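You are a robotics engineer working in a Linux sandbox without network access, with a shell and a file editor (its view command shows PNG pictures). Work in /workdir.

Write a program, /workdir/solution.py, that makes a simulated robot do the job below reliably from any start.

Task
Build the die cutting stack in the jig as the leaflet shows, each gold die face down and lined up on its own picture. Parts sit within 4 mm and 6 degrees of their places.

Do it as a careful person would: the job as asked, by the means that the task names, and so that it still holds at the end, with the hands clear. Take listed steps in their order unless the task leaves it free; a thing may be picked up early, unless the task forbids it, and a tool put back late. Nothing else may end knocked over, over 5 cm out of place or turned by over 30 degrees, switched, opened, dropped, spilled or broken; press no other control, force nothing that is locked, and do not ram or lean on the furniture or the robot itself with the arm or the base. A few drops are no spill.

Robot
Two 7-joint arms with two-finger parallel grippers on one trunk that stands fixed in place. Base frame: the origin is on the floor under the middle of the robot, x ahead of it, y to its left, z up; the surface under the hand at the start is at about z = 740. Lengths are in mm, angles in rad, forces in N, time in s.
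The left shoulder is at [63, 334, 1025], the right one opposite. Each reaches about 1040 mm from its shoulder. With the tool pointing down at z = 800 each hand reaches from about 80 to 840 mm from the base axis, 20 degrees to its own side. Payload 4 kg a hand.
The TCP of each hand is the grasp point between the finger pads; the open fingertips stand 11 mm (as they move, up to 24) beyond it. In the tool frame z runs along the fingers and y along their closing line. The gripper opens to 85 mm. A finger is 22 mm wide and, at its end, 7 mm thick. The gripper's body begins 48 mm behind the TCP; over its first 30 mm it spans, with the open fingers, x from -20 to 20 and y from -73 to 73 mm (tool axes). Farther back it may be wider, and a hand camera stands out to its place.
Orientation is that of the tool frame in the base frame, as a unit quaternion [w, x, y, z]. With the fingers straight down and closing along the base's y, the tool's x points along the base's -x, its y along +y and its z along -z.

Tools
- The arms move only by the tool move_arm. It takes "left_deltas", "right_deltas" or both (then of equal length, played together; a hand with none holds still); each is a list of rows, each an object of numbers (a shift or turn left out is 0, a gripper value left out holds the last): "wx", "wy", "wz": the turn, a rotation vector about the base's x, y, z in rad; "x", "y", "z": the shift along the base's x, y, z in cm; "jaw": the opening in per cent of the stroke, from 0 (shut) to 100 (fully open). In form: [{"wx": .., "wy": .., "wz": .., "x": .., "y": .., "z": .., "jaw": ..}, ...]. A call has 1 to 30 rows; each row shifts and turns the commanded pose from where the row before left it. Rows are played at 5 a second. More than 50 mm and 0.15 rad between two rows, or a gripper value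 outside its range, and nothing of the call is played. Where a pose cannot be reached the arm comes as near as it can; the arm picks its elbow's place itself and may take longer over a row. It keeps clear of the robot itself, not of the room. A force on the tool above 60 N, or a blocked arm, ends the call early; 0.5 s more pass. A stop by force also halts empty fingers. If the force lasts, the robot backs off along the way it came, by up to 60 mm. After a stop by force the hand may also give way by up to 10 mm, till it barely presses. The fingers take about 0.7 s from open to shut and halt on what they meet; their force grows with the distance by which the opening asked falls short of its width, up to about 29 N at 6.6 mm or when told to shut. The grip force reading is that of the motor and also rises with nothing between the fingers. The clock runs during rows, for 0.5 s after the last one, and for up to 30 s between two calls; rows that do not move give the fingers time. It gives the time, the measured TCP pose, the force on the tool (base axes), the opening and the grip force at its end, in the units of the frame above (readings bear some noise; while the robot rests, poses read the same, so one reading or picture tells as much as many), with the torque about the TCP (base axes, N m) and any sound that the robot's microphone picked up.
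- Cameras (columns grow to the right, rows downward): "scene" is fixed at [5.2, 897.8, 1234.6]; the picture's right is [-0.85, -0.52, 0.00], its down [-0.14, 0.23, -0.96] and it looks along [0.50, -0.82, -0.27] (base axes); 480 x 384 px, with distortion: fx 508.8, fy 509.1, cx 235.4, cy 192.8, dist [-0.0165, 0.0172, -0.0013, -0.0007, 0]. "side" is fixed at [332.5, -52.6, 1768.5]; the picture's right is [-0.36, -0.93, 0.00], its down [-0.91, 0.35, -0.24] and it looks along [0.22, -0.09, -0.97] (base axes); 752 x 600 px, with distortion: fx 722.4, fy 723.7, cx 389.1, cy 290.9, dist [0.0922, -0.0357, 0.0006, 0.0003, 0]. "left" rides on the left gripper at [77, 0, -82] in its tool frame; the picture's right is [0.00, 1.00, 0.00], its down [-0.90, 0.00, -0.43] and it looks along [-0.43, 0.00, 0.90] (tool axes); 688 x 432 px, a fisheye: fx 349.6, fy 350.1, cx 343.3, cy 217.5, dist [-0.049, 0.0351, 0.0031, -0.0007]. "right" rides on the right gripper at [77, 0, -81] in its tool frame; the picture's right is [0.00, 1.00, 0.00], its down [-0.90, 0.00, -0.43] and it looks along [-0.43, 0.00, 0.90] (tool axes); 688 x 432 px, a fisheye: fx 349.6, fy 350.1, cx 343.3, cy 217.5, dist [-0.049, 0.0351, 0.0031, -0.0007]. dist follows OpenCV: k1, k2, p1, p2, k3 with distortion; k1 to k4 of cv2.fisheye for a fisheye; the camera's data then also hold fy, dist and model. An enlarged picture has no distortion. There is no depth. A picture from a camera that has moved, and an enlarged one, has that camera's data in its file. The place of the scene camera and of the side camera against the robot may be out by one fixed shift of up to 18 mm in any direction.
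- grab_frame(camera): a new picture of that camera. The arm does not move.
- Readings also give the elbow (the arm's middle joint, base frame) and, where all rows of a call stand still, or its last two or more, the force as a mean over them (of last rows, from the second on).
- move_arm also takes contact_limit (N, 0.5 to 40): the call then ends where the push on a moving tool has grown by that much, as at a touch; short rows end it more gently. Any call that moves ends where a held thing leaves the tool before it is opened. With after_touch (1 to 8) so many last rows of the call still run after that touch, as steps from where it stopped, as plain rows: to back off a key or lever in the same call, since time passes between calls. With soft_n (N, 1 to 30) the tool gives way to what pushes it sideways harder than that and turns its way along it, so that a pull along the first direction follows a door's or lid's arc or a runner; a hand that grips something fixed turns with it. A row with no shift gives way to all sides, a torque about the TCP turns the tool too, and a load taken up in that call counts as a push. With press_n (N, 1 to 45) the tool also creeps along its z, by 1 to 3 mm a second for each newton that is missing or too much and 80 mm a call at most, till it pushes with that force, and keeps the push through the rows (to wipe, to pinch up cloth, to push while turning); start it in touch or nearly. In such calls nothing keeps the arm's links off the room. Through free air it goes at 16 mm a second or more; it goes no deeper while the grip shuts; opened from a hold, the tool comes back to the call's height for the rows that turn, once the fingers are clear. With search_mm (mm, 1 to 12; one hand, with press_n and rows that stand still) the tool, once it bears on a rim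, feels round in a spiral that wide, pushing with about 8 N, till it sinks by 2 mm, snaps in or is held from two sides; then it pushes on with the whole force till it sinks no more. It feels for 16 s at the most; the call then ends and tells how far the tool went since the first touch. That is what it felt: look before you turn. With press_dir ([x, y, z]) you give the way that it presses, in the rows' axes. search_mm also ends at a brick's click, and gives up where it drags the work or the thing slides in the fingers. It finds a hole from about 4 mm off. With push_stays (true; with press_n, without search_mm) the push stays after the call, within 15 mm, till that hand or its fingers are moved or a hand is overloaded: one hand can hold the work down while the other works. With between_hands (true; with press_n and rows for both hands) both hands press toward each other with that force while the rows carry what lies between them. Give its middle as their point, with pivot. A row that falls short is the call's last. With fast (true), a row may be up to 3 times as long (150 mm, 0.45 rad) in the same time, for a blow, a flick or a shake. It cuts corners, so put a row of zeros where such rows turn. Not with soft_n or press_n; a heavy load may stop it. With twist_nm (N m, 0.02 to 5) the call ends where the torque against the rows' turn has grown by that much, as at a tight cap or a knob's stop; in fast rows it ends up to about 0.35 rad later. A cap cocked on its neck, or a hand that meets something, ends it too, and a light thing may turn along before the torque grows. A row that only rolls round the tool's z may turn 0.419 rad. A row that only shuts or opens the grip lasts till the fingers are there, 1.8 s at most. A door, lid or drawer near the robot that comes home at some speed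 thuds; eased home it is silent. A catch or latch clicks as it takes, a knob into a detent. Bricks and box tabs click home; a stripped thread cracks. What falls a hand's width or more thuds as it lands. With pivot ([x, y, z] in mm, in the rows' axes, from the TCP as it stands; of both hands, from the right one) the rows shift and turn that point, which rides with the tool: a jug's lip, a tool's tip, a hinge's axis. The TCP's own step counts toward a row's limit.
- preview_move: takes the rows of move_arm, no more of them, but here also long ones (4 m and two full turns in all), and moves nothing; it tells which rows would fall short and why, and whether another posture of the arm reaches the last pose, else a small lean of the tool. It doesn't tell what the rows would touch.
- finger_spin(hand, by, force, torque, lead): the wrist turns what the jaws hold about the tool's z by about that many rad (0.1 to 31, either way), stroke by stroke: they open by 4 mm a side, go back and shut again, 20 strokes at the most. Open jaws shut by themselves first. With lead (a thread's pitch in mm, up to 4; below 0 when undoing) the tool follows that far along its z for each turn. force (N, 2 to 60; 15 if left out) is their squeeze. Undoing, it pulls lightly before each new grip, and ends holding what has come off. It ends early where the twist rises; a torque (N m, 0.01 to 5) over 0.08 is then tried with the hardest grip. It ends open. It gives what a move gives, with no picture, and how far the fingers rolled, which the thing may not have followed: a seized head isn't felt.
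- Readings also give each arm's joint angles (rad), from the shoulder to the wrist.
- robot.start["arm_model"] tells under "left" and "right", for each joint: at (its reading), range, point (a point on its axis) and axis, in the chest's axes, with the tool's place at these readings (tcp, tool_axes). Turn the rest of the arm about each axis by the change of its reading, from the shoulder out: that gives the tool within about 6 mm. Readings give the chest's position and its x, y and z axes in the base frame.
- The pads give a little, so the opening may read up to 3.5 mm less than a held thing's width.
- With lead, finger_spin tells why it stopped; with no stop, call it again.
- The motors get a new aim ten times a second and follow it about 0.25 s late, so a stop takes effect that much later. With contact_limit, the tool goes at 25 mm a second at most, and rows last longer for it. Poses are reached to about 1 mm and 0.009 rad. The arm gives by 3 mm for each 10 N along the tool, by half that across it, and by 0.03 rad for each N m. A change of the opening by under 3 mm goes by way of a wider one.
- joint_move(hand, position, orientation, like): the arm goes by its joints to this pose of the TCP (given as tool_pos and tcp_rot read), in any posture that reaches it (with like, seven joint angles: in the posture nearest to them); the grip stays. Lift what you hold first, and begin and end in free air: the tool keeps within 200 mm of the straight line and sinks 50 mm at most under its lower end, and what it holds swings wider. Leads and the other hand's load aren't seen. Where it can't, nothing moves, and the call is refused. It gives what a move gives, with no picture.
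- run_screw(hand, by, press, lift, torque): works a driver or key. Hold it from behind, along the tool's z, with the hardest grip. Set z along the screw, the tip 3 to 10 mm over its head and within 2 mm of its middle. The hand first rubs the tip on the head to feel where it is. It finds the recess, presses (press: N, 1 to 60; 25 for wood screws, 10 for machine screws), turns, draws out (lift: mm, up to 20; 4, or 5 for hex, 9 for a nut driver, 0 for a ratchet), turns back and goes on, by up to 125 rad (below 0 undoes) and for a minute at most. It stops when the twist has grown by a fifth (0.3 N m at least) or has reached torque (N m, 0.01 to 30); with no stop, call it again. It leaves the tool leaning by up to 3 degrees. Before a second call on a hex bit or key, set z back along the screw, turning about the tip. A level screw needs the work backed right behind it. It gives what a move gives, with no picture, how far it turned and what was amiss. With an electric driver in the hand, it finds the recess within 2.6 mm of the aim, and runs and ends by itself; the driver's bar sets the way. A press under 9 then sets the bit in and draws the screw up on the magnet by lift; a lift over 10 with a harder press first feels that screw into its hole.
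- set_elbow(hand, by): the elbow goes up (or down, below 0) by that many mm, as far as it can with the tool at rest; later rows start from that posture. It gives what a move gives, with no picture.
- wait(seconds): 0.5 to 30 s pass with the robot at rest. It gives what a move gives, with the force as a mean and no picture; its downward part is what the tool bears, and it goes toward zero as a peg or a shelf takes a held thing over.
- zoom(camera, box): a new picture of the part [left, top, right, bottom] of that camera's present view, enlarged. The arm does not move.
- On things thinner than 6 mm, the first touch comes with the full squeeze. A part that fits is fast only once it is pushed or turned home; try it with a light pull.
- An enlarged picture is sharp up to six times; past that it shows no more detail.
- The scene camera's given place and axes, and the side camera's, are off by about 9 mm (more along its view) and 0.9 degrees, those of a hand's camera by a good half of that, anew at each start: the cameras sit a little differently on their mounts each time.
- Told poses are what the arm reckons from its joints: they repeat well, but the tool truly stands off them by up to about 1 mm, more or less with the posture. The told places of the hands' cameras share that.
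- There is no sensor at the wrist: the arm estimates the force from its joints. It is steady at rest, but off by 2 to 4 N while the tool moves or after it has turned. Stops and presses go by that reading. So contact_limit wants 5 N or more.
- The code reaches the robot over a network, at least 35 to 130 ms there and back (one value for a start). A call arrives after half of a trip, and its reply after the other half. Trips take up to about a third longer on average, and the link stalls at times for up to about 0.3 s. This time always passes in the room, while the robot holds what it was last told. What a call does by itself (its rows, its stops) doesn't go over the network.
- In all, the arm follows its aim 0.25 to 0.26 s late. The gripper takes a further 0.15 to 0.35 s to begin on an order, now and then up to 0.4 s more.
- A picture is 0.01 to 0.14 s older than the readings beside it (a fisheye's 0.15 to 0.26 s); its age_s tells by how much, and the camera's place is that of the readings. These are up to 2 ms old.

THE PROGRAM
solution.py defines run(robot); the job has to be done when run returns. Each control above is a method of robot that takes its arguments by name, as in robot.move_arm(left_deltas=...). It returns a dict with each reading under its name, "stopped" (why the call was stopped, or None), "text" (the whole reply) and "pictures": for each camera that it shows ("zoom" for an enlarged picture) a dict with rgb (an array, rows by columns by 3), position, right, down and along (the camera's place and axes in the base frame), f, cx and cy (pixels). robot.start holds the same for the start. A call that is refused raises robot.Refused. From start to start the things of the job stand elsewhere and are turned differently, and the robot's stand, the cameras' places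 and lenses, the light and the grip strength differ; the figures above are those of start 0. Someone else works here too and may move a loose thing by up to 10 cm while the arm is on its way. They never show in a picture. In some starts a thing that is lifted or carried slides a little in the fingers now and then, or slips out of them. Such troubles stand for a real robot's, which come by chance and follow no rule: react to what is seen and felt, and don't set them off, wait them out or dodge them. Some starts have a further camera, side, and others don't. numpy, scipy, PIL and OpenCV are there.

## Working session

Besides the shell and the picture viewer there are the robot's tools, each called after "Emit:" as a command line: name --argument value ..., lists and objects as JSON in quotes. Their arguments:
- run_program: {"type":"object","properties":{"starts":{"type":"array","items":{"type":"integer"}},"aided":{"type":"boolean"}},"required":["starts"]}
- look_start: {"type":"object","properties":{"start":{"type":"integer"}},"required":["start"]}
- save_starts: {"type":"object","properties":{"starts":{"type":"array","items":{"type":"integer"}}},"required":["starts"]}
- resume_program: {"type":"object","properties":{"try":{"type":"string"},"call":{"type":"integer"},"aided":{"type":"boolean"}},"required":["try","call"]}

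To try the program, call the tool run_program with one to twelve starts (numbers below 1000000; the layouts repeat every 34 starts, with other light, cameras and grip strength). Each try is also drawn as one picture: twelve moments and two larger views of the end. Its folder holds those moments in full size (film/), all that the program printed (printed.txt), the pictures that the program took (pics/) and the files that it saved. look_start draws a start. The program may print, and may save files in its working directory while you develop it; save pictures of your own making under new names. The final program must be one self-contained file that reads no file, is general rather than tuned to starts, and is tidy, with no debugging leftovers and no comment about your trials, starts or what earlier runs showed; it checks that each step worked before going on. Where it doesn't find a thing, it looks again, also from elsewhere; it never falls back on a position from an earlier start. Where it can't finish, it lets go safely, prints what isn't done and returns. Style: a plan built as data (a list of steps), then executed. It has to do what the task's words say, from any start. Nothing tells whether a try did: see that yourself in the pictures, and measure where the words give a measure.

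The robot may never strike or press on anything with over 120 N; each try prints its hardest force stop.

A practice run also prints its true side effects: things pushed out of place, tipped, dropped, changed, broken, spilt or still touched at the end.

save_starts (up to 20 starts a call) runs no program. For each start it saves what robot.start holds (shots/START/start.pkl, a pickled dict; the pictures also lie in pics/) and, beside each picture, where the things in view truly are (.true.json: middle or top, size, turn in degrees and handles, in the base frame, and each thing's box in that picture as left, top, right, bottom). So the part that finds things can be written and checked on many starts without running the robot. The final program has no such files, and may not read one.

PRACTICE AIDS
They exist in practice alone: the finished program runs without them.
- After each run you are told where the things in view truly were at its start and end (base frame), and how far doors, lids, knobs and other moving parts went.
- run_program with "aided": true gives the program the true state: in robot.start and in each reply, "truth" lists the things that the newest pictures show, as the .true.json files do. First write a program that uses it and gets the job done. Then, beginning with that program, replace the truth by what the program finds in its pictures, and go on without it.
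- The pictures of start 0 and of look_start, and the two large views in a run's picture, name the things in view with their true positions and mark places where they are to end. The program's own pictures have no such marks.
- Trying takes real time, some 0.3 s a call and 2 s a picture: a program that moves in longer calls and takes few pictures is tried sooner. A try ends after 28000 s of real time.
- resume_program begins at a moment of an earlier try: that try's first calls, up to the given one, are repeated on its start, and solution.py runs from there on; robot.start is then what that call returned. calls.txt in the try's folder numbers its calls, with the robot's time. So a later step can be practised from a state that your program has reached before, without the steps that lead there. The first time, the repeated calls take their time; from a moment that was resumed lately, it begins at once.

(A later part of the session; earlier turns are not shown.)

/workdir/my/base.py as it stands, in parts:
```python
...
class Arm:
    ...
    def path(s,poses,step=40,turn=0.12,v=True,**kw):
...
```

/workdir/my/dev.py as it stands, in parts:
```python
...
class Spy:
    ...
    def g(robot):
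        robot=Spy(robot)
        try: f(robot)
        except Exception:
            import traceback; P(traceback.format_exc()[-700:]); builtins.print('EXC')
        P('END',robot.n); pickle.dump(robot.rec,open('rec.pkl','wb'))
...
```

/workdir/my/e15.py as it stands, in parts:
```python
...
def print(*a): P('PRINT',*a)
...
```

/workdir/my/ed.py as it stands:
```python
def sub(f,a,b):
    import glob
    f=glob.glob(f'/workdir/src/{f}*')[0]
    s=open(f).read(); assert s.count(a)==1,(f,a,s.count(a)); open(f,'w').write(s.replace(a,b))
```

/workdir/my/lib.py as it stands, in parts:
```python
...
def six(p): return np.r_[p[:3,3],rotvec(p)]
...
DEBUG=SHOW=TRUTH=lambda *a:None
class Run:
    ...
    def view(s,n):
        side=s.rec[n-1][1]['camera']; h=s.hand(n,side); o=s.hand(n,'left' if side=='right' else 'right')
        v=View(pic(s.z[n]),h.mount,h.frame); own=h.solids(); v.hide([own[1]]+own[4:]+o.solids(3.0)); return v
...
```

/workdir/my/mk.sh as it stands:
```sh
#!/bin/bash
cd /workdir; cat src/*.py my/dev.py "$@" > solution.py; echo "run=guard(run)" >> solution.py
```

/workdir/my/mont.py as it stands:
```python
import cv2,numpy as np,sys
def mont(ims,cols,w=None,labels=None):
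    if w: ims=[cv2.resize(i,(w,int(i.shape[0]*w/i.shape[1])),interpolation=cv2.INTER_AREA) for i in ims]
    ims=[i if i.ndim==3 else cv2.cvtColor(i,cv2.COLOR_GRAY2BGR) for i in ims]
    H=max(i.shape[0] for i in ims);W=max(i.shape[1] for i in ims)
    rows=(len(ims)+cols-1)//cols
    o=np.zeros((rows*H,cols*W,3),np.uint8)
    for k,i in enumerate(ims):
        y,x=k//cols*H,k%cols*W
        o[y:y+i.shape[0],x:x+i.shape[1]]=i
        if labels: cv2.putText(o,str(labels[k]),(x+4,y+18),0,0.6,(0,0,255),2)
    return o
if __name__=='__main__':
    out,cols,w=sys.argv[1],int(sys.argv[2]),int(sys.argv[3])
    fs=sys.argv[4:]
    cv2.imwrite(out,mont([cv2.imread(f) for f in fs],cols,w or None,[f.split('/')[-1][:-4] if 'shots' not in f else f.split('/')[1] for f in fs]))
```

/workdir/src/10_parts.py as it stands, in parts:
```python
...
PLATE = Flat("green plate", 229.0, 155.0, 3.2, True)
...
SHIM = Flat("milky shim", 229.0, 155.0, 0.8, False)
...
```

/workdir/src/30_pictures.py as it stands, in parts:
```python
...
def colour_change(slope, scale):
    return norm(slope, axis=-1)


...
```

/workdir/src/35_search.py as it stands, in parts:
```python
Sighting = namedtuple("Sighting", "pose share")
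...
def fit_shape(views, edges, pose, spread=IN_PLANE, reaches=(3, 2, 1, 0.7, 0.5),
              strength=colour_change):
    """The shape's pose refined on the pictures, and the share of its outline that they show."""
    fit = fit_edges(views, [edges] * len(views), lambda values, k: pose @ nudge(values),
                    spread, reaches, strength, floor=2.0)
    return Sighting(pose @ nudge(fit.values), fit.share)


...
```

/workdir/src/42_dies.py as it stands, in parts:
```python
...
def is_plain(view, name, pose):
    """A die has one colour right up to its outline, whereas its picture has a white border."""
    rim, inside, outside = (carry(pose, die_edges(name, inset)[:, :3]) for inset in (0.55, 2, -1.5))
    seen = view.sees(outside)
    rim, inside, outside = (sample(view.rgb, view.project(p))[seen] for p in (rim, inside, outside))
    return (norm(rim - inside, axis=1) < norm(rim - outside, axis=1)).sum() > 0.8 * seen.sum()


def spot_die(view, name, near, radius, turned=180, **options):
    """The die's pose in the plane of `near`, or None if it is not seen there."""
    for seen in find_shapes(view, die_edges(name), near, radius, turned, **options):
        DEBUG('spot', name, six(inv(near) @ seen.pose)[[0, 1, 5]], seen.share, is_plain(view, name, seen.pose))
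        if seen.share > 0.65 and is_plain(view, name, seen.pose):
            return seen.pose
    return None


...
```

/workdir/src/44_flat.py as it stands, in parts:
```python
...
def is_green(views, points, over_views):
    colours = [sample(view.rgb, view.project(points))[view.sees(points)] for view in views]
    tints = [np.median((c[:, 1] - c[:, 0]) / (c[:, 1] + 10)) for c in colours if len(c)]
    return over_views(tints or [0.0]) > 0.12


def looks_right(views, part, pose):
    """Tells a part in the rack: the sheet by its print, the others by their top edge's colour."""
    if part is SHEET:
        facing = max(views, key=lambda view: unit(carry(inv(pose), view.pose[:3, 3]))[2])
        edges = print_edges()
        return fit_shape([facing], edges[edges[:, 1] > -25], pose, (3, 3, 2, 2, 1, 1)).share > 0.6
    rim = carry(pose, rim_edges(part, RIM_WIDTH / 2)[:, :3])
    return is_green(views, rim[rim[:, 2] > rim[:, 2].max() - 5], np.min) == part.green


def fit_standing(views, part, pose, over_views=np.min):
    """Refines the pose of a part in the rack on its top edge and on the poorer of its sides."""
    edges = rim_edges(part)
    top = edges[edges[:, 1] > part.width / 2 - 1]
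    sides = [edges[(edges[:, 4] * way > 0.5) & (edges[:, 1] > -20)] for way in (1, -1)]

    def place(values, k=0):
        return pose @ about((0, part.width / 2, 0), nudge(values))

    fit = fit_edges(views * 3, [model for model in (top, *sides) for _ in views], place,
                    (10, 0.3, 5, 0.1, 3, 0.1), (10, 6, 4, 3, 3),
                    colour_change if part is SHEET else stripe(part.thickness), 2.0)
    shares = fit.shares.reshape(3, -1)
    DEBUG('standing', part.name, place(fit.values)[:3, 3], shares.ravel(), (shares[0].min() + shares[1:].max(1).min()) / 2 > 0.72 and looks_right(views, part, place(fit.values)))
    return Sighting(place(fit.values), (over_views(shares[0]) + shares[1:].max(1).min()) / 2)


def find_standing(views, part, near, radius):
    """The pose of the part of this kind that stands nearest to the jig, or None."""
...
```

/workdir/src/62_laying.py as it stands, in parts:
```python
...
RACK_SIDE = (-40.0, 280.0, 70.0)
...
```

```bash
cd /workdir && for x in 032_start65:42 032_start62:75 046_start365:327 034_start110:303 036_start213:266 036_start216:266 043_start316:298 043_start309:353 046_start356:281 043_start323:363 043_start321:311 046_start365:324 048_start19:98 032_start63:266; do r=${x%:*}; n=${x#*:}; echo -n "$r"; grep -m1 "^  $n standing" runs/$r/log.txt; done; grep "^  98 standing\|^  102 standing" runs/048_start19/log.txt | head -11
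```

```text
032_start65  42 standing green plate [-67.41 250.28  37.29] [0.98 1.   1.   1.   0.   0.57] False
032_start62  75 standing green plate [-40.17 311.82  36.97] [1.   0.16 1.   1.   0.4  1.  ] False
046_start365  327 standing green plate [-21.85 373.22  37.19] [1.   0.32 0.93 1.   1.   1.  ] False
034_start110  303 standing green plate [-81.39 354.3   37.33] [1.   0.35 1.   1.   1.   1.  ] False
036_start213  266 standing milky shim [-12.   304.29  36.77] [1.   1.   1.   1.   0.6  0.03] True
036_start216  266 standing milky shim [-77.41 286.3   37.21] [1.   1.   1.   1.   0.4  0.63] True
043_start316  298 standing milky shim [-30.88 297.82  37.24] [0.98 1.   0.89 1.   0.65 0.67] True
043_start309  353 standing milky shim [-16.67 265.69  36.97] [1.   1.   1.   1.   0.3  0.67] True
046_start356  281 standing milky shim [ -0.4  250.09  37.52] [1.   1.   1.   0.83 0.4  0.67] True
043_start323  363 standing green plate [-110.59  329.87   37.27] [1.   1.   0.47 0.5  0.67 1.  ] True
043_start321  311 standing green plate [-50.   349.85  37.43] [1.   0.64 1.   1.   1.   1.  ] True
046_start365  324 standing green plate [-21.73 372.32  37.3 ] [1.   0.83 0.87 0.9  1.   1.  ] True
048_start19  98 standing milky shim [ -1.1  316.03  37.41] [1.   0.22 1.   1.   1.   0.77] False
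032_start63  266 standing milky shim [-38.1  375.48  37.2 ] [0.72 1.   1.   1.   1.   1.  ] False
  98 standing milky shim [ -1.1  316.03  37.41] [1.   0.22 1.   1.   1.   0.77] False
  98 standing milky shim [  5.53 365.73  37.35] [0.92 0.04 0.97 0.97 1.   0.4 ] False
  98 standing milky shim [ 41.99 309.8   37.46] [0.83 0.15 0.   0.   0.2  0.  ] False
  98 standing milky shim [-53.69 323.49  37.46] [0.78 0.18 0.3  0.03 0.   0.  ] False
  98 standing milky shim [ 45.8  359.63  37.44] [0.83 0.06 0.   0.   0.3  0.  ] False
  98 standing milky shim [-26.58 369.95  37.46] [0.79 0.08 0.03 0.03 0.   0.  ] False
  98 standing milky shim [109.32 284.46  37.58] [0.04 0.36 0.   0.   0.   0.03] False
  98 standing milky shim [ 67.46 306.1   37.42] [0.71 0.12 0.   0.   0.   0.  ] False
  102 standing milky shim [ -0.92 315.76  37.37] [1. 1. 1. 1. 1. 1.] True
  102 standing milky shim [  5.13 364.88  37.4 ] [0.58 0.39 1.   0.97 1.   0.9 ] False
  102 standing milky shim [-40.31 366.41  37.52] [0.14 0.78 0.   0.   0.   0.  ] False
```

```bash
cd /workdir && cat > my/t_stand.py <<'E'
import sys; sys.path.insert(0,'my')
import lib
from lib import *
cv2.setNumThreads(1)
_stripe=lib.stripe; W=[0]
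def stripe(width):
    m=_stripe(width)
    return lambda s,k: np.maximum(m(s,k),W[0]*colour_change(s,k))
lib.stripe=stripe
_fs=lib.fit_standing; starts=[]
def fs(views,part,pose,*a): starts.append(pose); return Sighting(pose,0)
out=[]
for i,d in enumerate(sorted(glob.glob('runs/0*_start*'))):
    if int(d[5:8]) not in (32,34,35,36,43,46,48) or i%2!=int(sys.argv[1]): continue
    R=Run(d[5:]); c={}
    for l in open(d+'/log.txt'):
        w=l.split()
        if len(w)>3 and w[1]=='standing' and w[3]!='sheet': c[(int(w[0]),w[3])]=c.get((int(w[0]),w[3]),0)+1
    for (n,p),k in c.items():
        if k<2: continue
        part=PLATE if p=='plate' else SHIM; views=[R.view(n-1),R.view(n)]
        lib.fit_standing=fs; starts.clear(); lib.find_standing(views,part,RACK_SIDE,230); res={}
        for W[0] in (0,0.35):
            ss=[_fs(views,part,s) for s in starts]
            res[W[0]]=[(s.pose,s.share,s.share>0.5 and looks_right(views,part,s.pose)) for s in ss]
        out.append((d[5:],n,p,res))
pickle.dump(out,open(f'my/stand{sys.argv[1]}.pkl','wb'))
E
(python3 my/t_stand.py 0 & python3 my/t_stand.py 1; wait); cat > my/t2.py <<'E'
import sys; sys.path.insert(0,'my')
from lib import *
A=pickle.load(open('my/stand0.pkl','rb'))+pickle.load(open('my/stand1.pkl','rb'))
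def pick(r,th=0.72):
    ps=[]
    for p,s,ok in sorted(r,key=lambda x:-x[1]):
        if s>th and all(abs((inv(o[0])@p)[2,3])>20 for o in ps): ps.append((p,s,ok))
    return min((x for x in ps if x[2]),key=lambda x:x[0][1,3],default=None)
ds=[];F={0:[],0.35:[]};S=[]
for run,n,p,res in A:
    a,b=pick(res[0]),pick(res[0.35])
    if a and b:
        d=six(inv(a[0])@b[0]); ds.append(d); S.append((b[1],run,n))
        if norm(d[:3])>2: print('diff',run,n,p,d)
    elif a or b: print(run,n,p,'old',a and (a[0][:3,3],a[1]),'new',b and (b[0][:3,3],b[1]))
    for w in F:
        t=b or a
        F[w]+=[(round(s,2),run,n,q[:2,3].round()) for q,s,ok in res[w] if ok and (t is None or (inv(t[0])@q)[2,3]>20)]
print(len(A),np.std(ds,0),np.mean(ds,0)); print(sorted(S)[:8])
for w in F: print(w,sorted(F[w],key=lambda x:-x[0])[:8])
E
python3 my/t2.py
```

```text
diff 034_start101 310 plate [-2.48 -0.   -0.07  0.   -0.19  0.01]
diff 035_start54 275 shim [29.12 -1.64 83.91 -0.01 -0.49  0.09]
diff 036_start219 36 plate [-3.34  0.01 -0.07 -0.    0.5  -0.  ]
diff 036_start221 320 plate [ 2.01  0.02  0.21 -0.02  0.23  0.  ]
043_start318 272 shim old None new (array([-99.14, 291.74,  37.4 ]), np.float64(0.7847222222222222))
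048_start19 98 shim old None new (array([ -0.99, 315.82,  37.25]), np.float64(1.0))
048_start19 147 plate old None new (array([  5.18, 364.81,  37.27]), np.float64(0.9027777777777778))
diff 034_start104 36 plate [ 3.15 -0.03 -0.    0.    0.18  0.  ]
diff 034_start104 285 plate [-2.27  0.01  0.07 -0.01 -0.05  0.01]
diff 036_start216 260 shim [-5.15 -0.01 -0.11  0.   -0.13 -0.  ]
diff 036_start222 290 shim [-7.8  -0.01  0.05  0.01 -0.01 -0.  ]
diff 043_start323 36 plate [ 7.79 -0.03  0.55  0.   -0.48  0.  ]
diff 048_start28 62 plate [-3.48 -0.06 -0.25  0.02 -0.02 -0.01]
277 [2.2  0.11 5.59 0.01 0.11 0.01] [ 0.01 -0.01  0.41 -0.   -0.    0.  ]
[(np.float64(0.8238095238095238), '035_start54', 275), (np.float64(0.8666666666666667), '048_start28', 62), (np.float64(0.9444444444444444), '046_start365', 324), (np.float64(0.9833333333333334), '032_start63', 266), (np.float64(0.9833333333333334), '034_start103', 36), (np.float64(0.9833333333333334), '036_start213', 260), (np.float64(0.9833333333333334), '043_start320', 276), (np.float64(0.9861111111111112), '046_start373', 320)]
0 [(np.float64(0.6), '048_start1', 149, array([-136.,  320.])), (np.float64(0.56), '048_start19', 36, array([ -9., 266.])), (np.float64(0.53), '048_start31', 123, array([-59., 169.]))]
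0.35 [(np.float64(0.87), '048_start19', 36, array([ -9., 265.])), (np.float64(0.71), '048_start1', 149, array([-141.,  317.])), (np.float64(0.68), '048_start25', 149, array([  3., 382.])), (np.float64(0.63), '048_start25', 149, array([-35., 434.])), (np.float64(0.58), '048_start31', 123, array([-57., 167.])), (np.float64(0.56), '034_start103', 251, array([-115.,  131.])), (np.float64(0.53), '048_start1', 149, array([-101.,  348.])), (np.float64(0.53), '048_start31', 127, array([-38., 384.]))]
```

```bash
cd /workdir && grep "^  36 standing\|^  40 standing" runs/048_start19/log.txt | head -12;  grep "^  272 standing\|^  276 standing" runs/043_start318/log.txt | head -10; cat > my/t2.py <<'E'
import glob,re,numpy as np
np.set_printoptions(precision=2,suppress=True,linewidth=200)
O=[]
for f in sorted(glob.glob('runs/0*_start*/log.txt')):
    run=f.split('/')[1]
    if int(run[:3])<30: continue
    C={}
    for l in open(f):
        w=l.split()
        if len(w)>3 and w[1]=='standing':
            br=[np.array(x.split(),float) for x in re.findall(r'\[([-\d. e+]*?)\]',l)]
            if len(br)==2 and len(br[1])==6: C.setdefault((w[0],w[3]),[]).append((br[0],br[1].reshape(3,2)))
    for k,v in C.items():
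        if len(v)<2: continue
        good=[p for p,s in v if (s[0].min()+s[1:].max(1).min())/2>0.72]
        for p,s in v:
            if (s[0].min()+s[1:].max(1).min())/2<=0.72: O.append((round(s.mean(),2),run,k,p[:2].round(),s.ravel(),[g[:2].round().tolist() for g in good]))
O.sort(key=lambda x:-x[0])
for o in O[:26]: print(*o)
E
python3 my/t2.py
```

```text
  36 standing green plate [ -1.35 315.52  37.31] [1.   0.67 0.87 1.   1.   0.8 ] False
  36 standing green plate [ -8.78 265.81  37.44] [0.99 0.11 1.   1.   1.   0.97] False
  36 standing green plate [  6.25 364.74  37.36] [1.   0.06 1.   0.97 1.   0.87] False
  36 standing green plate [ 39.19 255.52  37.32] [0.85 0.65 0.93 0.   1.   0.07] False
  36 standing green plate [-27.21 268.94  37.49] [0.94 0.07 1.   0.77 0.   0.  ] False
  36 standing green plate [-48.41 322.23  37.33] [0.82 0.58 0.6  0.17 0.   0.  ] False
  36 standing green plate [ 23.57 309.99  37.35] [0.72 0.72 0.3  0.   0.6  0.07] False
  36 standing green plate [ 45.75 358.69  37.45] [0.83 0.06 0.   0.   0.4  0.  ] False
  40 standing green plate [ -1.01 315.25  37.31] [1.   1.   1.   0.93 1.   0.93] False
  40 standing green plate [ -8.07 265.75  37.37] [1.   0.86 1.   1.   0.33 1.  ] True
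  40 standing green plate [  5.45 364.32  37.35] [1.   0.4  1.   0.97 1.   0.93] False
  40 standing green plate [-40.65 370.89  37.4 ] [0.86 0.38 0.03 0.   0.03 0.  ] False
  272 standing milky shim [-59.65 332.29  37.28] [0.88 1.   1.   0.9  1.   1.  ] False
  272 standing milky shim [-99.28 293.36  37.23] [0.92 0.9  0.73 0.27 0.33 0.03] False
  272 standing milky shim [-47.96 273.98  37.24] [0.89 0.93 0.   0.   1.   1.  ] False
  272 standing milky shim [-132.63  306.06   37.21] [0.75 0.75 1.   0.   0.   0.  ] False
  272 standing milky shim [-89.82 343.34  37.39] [0.81 0.86 0.23 0.03 0.   0.63] False
  272 standing milky shim [-18.67 312.85  37.55] [0.54 0.79 0.   0.   1.   0.03] False
  272 standing milky shim [-126.74  351.43   37.74] [0.51 0.68 0.33 0.   0.03 0.03] False
  272 standing milky shim [-162.84  317.19   37.24] [0.6  0.58 0.13 0.   0.07 0.  ] False
  276 standing milky shim [-58.91 332.57  37.23] [0.21 0.99 1.   1.   1.   1.  ] False
  276 standing milky shim [-76.53 284.82  37.21] [1.   1.   0.8  0.97 0.67 0.87] True
0.88 035_start62 ('251', 'shim') [-20. 408.] [0.94 0.42 1.   1.   0.93 0.97] [[-31.0, 359.0]]
0.88 048_start19 ('40', 'plate') [  5. 364.] [1.   0.4  1.   0.97 1.   0.93] [[-1.0, 315.0], [-8.0, 266.0]]
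0.88 048_start19 ('135', 'plate') [  7. 365.] [0.99 0.35 1.   0.97 1.   0.97] []
0.88 048_start19 ('147', 'plate') [  7. 365.] [0.99 0.35 1.   0.97 1.   1.  ] []
0.88 048_start25 ('98', 'shim') [-21. 371.] [0.99 0.47 0.9  0.93 1.   1.  ] [[3.0, 328.0]]
0.88 048_start25 ('119', 'shim') [-21. 371.] [0.99 0.43 0.9  0.97 1.   1.  ] [[4.0, 328.0]]
0.88 048_start25 ('141', 'shim') [-21. 371.] [0.99 0.44 0.87 1.   1.   1.  ] []
0.87 043_start318 ('276', 'shim') [-59. 333.] [0.21 0.99 1.   1.   1.   1.  ] [[-77.0, 285.0]]
0.84 043_start321 ('279', 'shim') [-50. 350.] [0.96 0.12 0.97 1.   1.   1.  ] [[-25.0, 307.0]]
0.84 048_start19 ('36', 'plate') [ -9. 266.] [0.99 0.11 1.   1.   1.   0.97] [[-1.0, 316.0], [39.0, 256.0]]
0.84 048_start19 ('131', 'plate') [  6. 365.] [1.   0.1  1.   0.97 1.   0.97] []
0.84 048_start19 ('143', 'plate') [  6. 365.] [1.   0.07 1.   1.   1.   0.97] []
0.83 048_start19 ('98', 'shim') [ -1. 316.] [1.   0.22 1.   1.   1.   0.77] []
0.83 048_start19 ('139', 'plate') [  5. 366.] [1.   0.03 1.   1.   1.   0.93] []
0.83 048_start19 ('151', 'plate') [  6. 366.] [1.   0.03 1.   1.   1.   0.97] []
0.82 030_start55 ('72', 'sheet') [116. 224.] [0.52 1.   1.   1.   0.53 0.87] [[12.0, 235.0], [3.0, 397.0]]
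0.82 030_start58 ('265', 'shim') [ 11. 334.] [0.99 0.46 1.   1.   0.7  0.77] [[-16.0, 292.0]]
0.82 048_start19 ('36', 'plate') [  6. 365.] [1.   0.06 1.   0.97 1.   0.87] [[-1.0, 316.0], [39.0, 256.0]]
0.81 048_start19 ('102', 'shim') [  5. 365.] [0.58 0.39 1.   0.97 1.   0.9 ] [[-1.0, 316.0]]
0.8 048_start13 ('95', 'sheet') [ -0. 261.] [0.96 1.   0.97 1.   0.43 0.43] [[-58.0, 253.0], [-30.0, 256.0], [-90.0, 246.0]]
0.78 030_start52 ('72', 'sheet') [-23. 335.] [0.96 1.   1.   1.   0.43 0.3 ] [[-60.0, 295.0], [-98.0, 311.0], [-118.0, 211.0], [-29.0, 283.0]]
0.78 048_start3 ('95', 'sheet') [ 20. 320.] [1.   1.   1.   1.   0.4  0.27] [[-72.0, 265.0]]
0.77 030_start51 ('72', 'sheet') [-128.  278.] [0.91 1.   0.3  0.47 0.93 1.  ] [[-40.0, 208.0]]
0.77 034_start102 ('73', 'sheet') [-68. 340.] [1.   1.   0.33 0.27 1.   1.  ] [[-4.0, 283.0], [-42.0, 186.0], [-60.0, 288.0]]
0.77 046_start344 ('74', 'sheet') [-56. 340.] [1.   1.   0.43 0.23 1.   0.97] [[-55.0, 231.0]]
0.76 030_start46 ('72', 'sheet') [-78. 177.] [0.98 0.83 0.87 0.7  0.57 0.6 ] [[-75.0, 339.0], [-112.0, 190.0], [-22.0, 319.0], [-60.0, 278.0], [-98.0, 293.0], [-130.0, 304.0]]
```

```bash
cd /workdir && sed -i 's/^for o in O\[:26\].*/for o in [o for o in O if o[2][1]!="sheet" and o[0]<0.81][:14]: print(*o)/' my/t2.py && python3 my/t2.py
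```

```text
0.76 048_start22 ('94', 'shim') [ 22. 315.] [1.   0.58 0.8  1.   0.57 0.63] [[21.0, 265.0]]
0.72 032_start76 ('36', 'plate') [-78. 246.] [0.92 0.89 1.   0.73 0.53 0.23] [[-51.0, 255.0], [-65.0, 303.0], [-83.0, 350.0]]
0.72 048_start19 ('98', 'shim') [  6. 366.] [0.92 0.04 0.97 0.97 1.   0.4 ] []
0.7 046_start356 ('275', 'shim') [ 10. 296.] [0.94 1.   1.   1.   0.07 0.17] [[-0.0, 250.0]]
0.68 034_start111 ('36', 'plate') [ 11. 298.] [0.93 0.93 0.37 0.   1.   0.83] [[7.0, 351.0], [-22.0, 255.0], [-30.0, 310.0], [16.0, 244.0]]
0.68 046_start364 ('263', 'shim') [ 10. 335.] [1.   0.94 0.97 1.   0.07 0.07] [[-16.0, 293.0]]
0.68 046_start366 ('278', 'shim') [-97. 246.] [0.86 0.83 1.   1.   0.2  0.17] [[-86.0, 311.0], [-61.0, 267.0]]
0.67 032_start60 ('272', 'shim') [-95. 246.] [0.85 0.86 1.   1.   0.13 0.17] [[-86.0, 310.0], [-61.0, 266.0]]
0.67 034_start110 ('36', 'plate') [-93. 292.] [0.74 0.89 1.   0.73 0.37 0.3 ] [[-81.0, 352.0], [-51.0, 256.0], [-64.0, 305.0]]
0.66 030_start45 ('36', 'plate') [-44. 284.] [0.92 0.93 0.17 0.07 1.   0.9 ] [[-65.0, 384.0], [-67.0, 284.0], [-66.0, 335.0]]
0.66 034_start110 ('36', 'plate') [-78. 247.] [0.92 0.82 1.   0.73 0.23 0.27] [[-81.0, 352.0], [-51.0, 256.0], [-64.0, 305.0]]
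0.66 036_start212 ('36', 'plate') [-89. 296.] [0.92 0.9  0.67 0.9  0.3  0.27] [[-50.0, 256.0], [-81.0, 352.0], [-65.0, 304.0], [-36.0, 314.0]]
0.66 036_start215 ('36', 'plate') [-42. 284.] [0.92 0.92 0.   0.13 1.   1.  ] [[-65.0, 384.0], [-67.0, 285.0], [-66.0, 335.0]]
0.66 046_start344 ('36', 'plate') [-13. 267.] [0.92 0.9  0.37 0.   1.   0.8 ] [[-20.0, 324.0], [-36.0, 276.0], [-2.0, 370.0]]
```

```bash
cd /workdir && grep -l "no longer where" runs/0[34]*/printed.txt; cat > my/t.py <<'E'
import sys; sys.path.insert(0,'my')
from ed import sub
sub('44','''    """Refines the pose of a part in the rack on its top edge and on the poorer of its sides."""
''','''    """Refines the pose of a part in the rack.

    It is rated by its top edge and the poorer of its sides or, since glare can blot out an edge
    in one view, by all edges but the poorest.
    """
''')
sub('44','''    return Sighting(place(fit.values), (over_views(shares[0]) + shares[1:].max(1).min()) / 2)
''','''    rating = (over_views(shares[0]) + shares[1:].max(1).min()) / 2
    return Sighting(place(fit.values), max(rating, np.sort(fit.shares)[1]))
''')
sub('44','''    return over_views(tints or [0.0]) > 0.12''','''    DEBUG('tint', np.array(tints))
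    return over_views(tints or [0.0]) > 0.12''')
sub('44',''', (shares[0].min() + shares[1:].max(1).min()) / 2 > 0.72 and looks_right(views, part, place(fit.values)))''',''')''')
sub('44','''        return fit_shape([facing]''','''        DEBUG('print', pose[:3, 3], fit_shape([facing], edges[edges[:, 1] > -25], pose, (3, 3, 2, 2, 1, 1)).share)
        return fit_shape([facing]''')
sub('42','''    return (norm(rim - inside''','''    DEBUG('plain', name, (norm(rim - inside, axis=1) < norm(rim - outside, axis=1)).mean())
    return (norm(rim - inside''')
sub('42','''        if seen.share > 0.65 and''','''        DEBUG('spot', name, radius, 'strength' in options, seen.share)
        if seen.share > 0.65 and''')
from lib import *
R=Run('048_start19')
for n in (36,131,135,139): print(find_standing([R.view(n-1),R.view(n)],PLATE,RACK_SIDE,230)[:3,3])
E
python3 my/t.py; my/mk.sh
```

```text
runs/032_start62/printed.txt
[ -8.78 265.81  37.44]Traceback (most recent call last):
  File "/workdir/my/t.py", line 25, in <module>
    for n in (36,131,135,139): print(find_standing([R.view(n-1),R.view(n)],PLATE,RACK_SIDE,230)[:3,3])
                                     ~~~~~~~~~~~~~~~~~~~~~~~~~~~~~~~~~~~~~~~~~~~~~~~~~~~~~~~~~~^^^^^^
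TypeError: 'NoneType' object is not subscriptable
```

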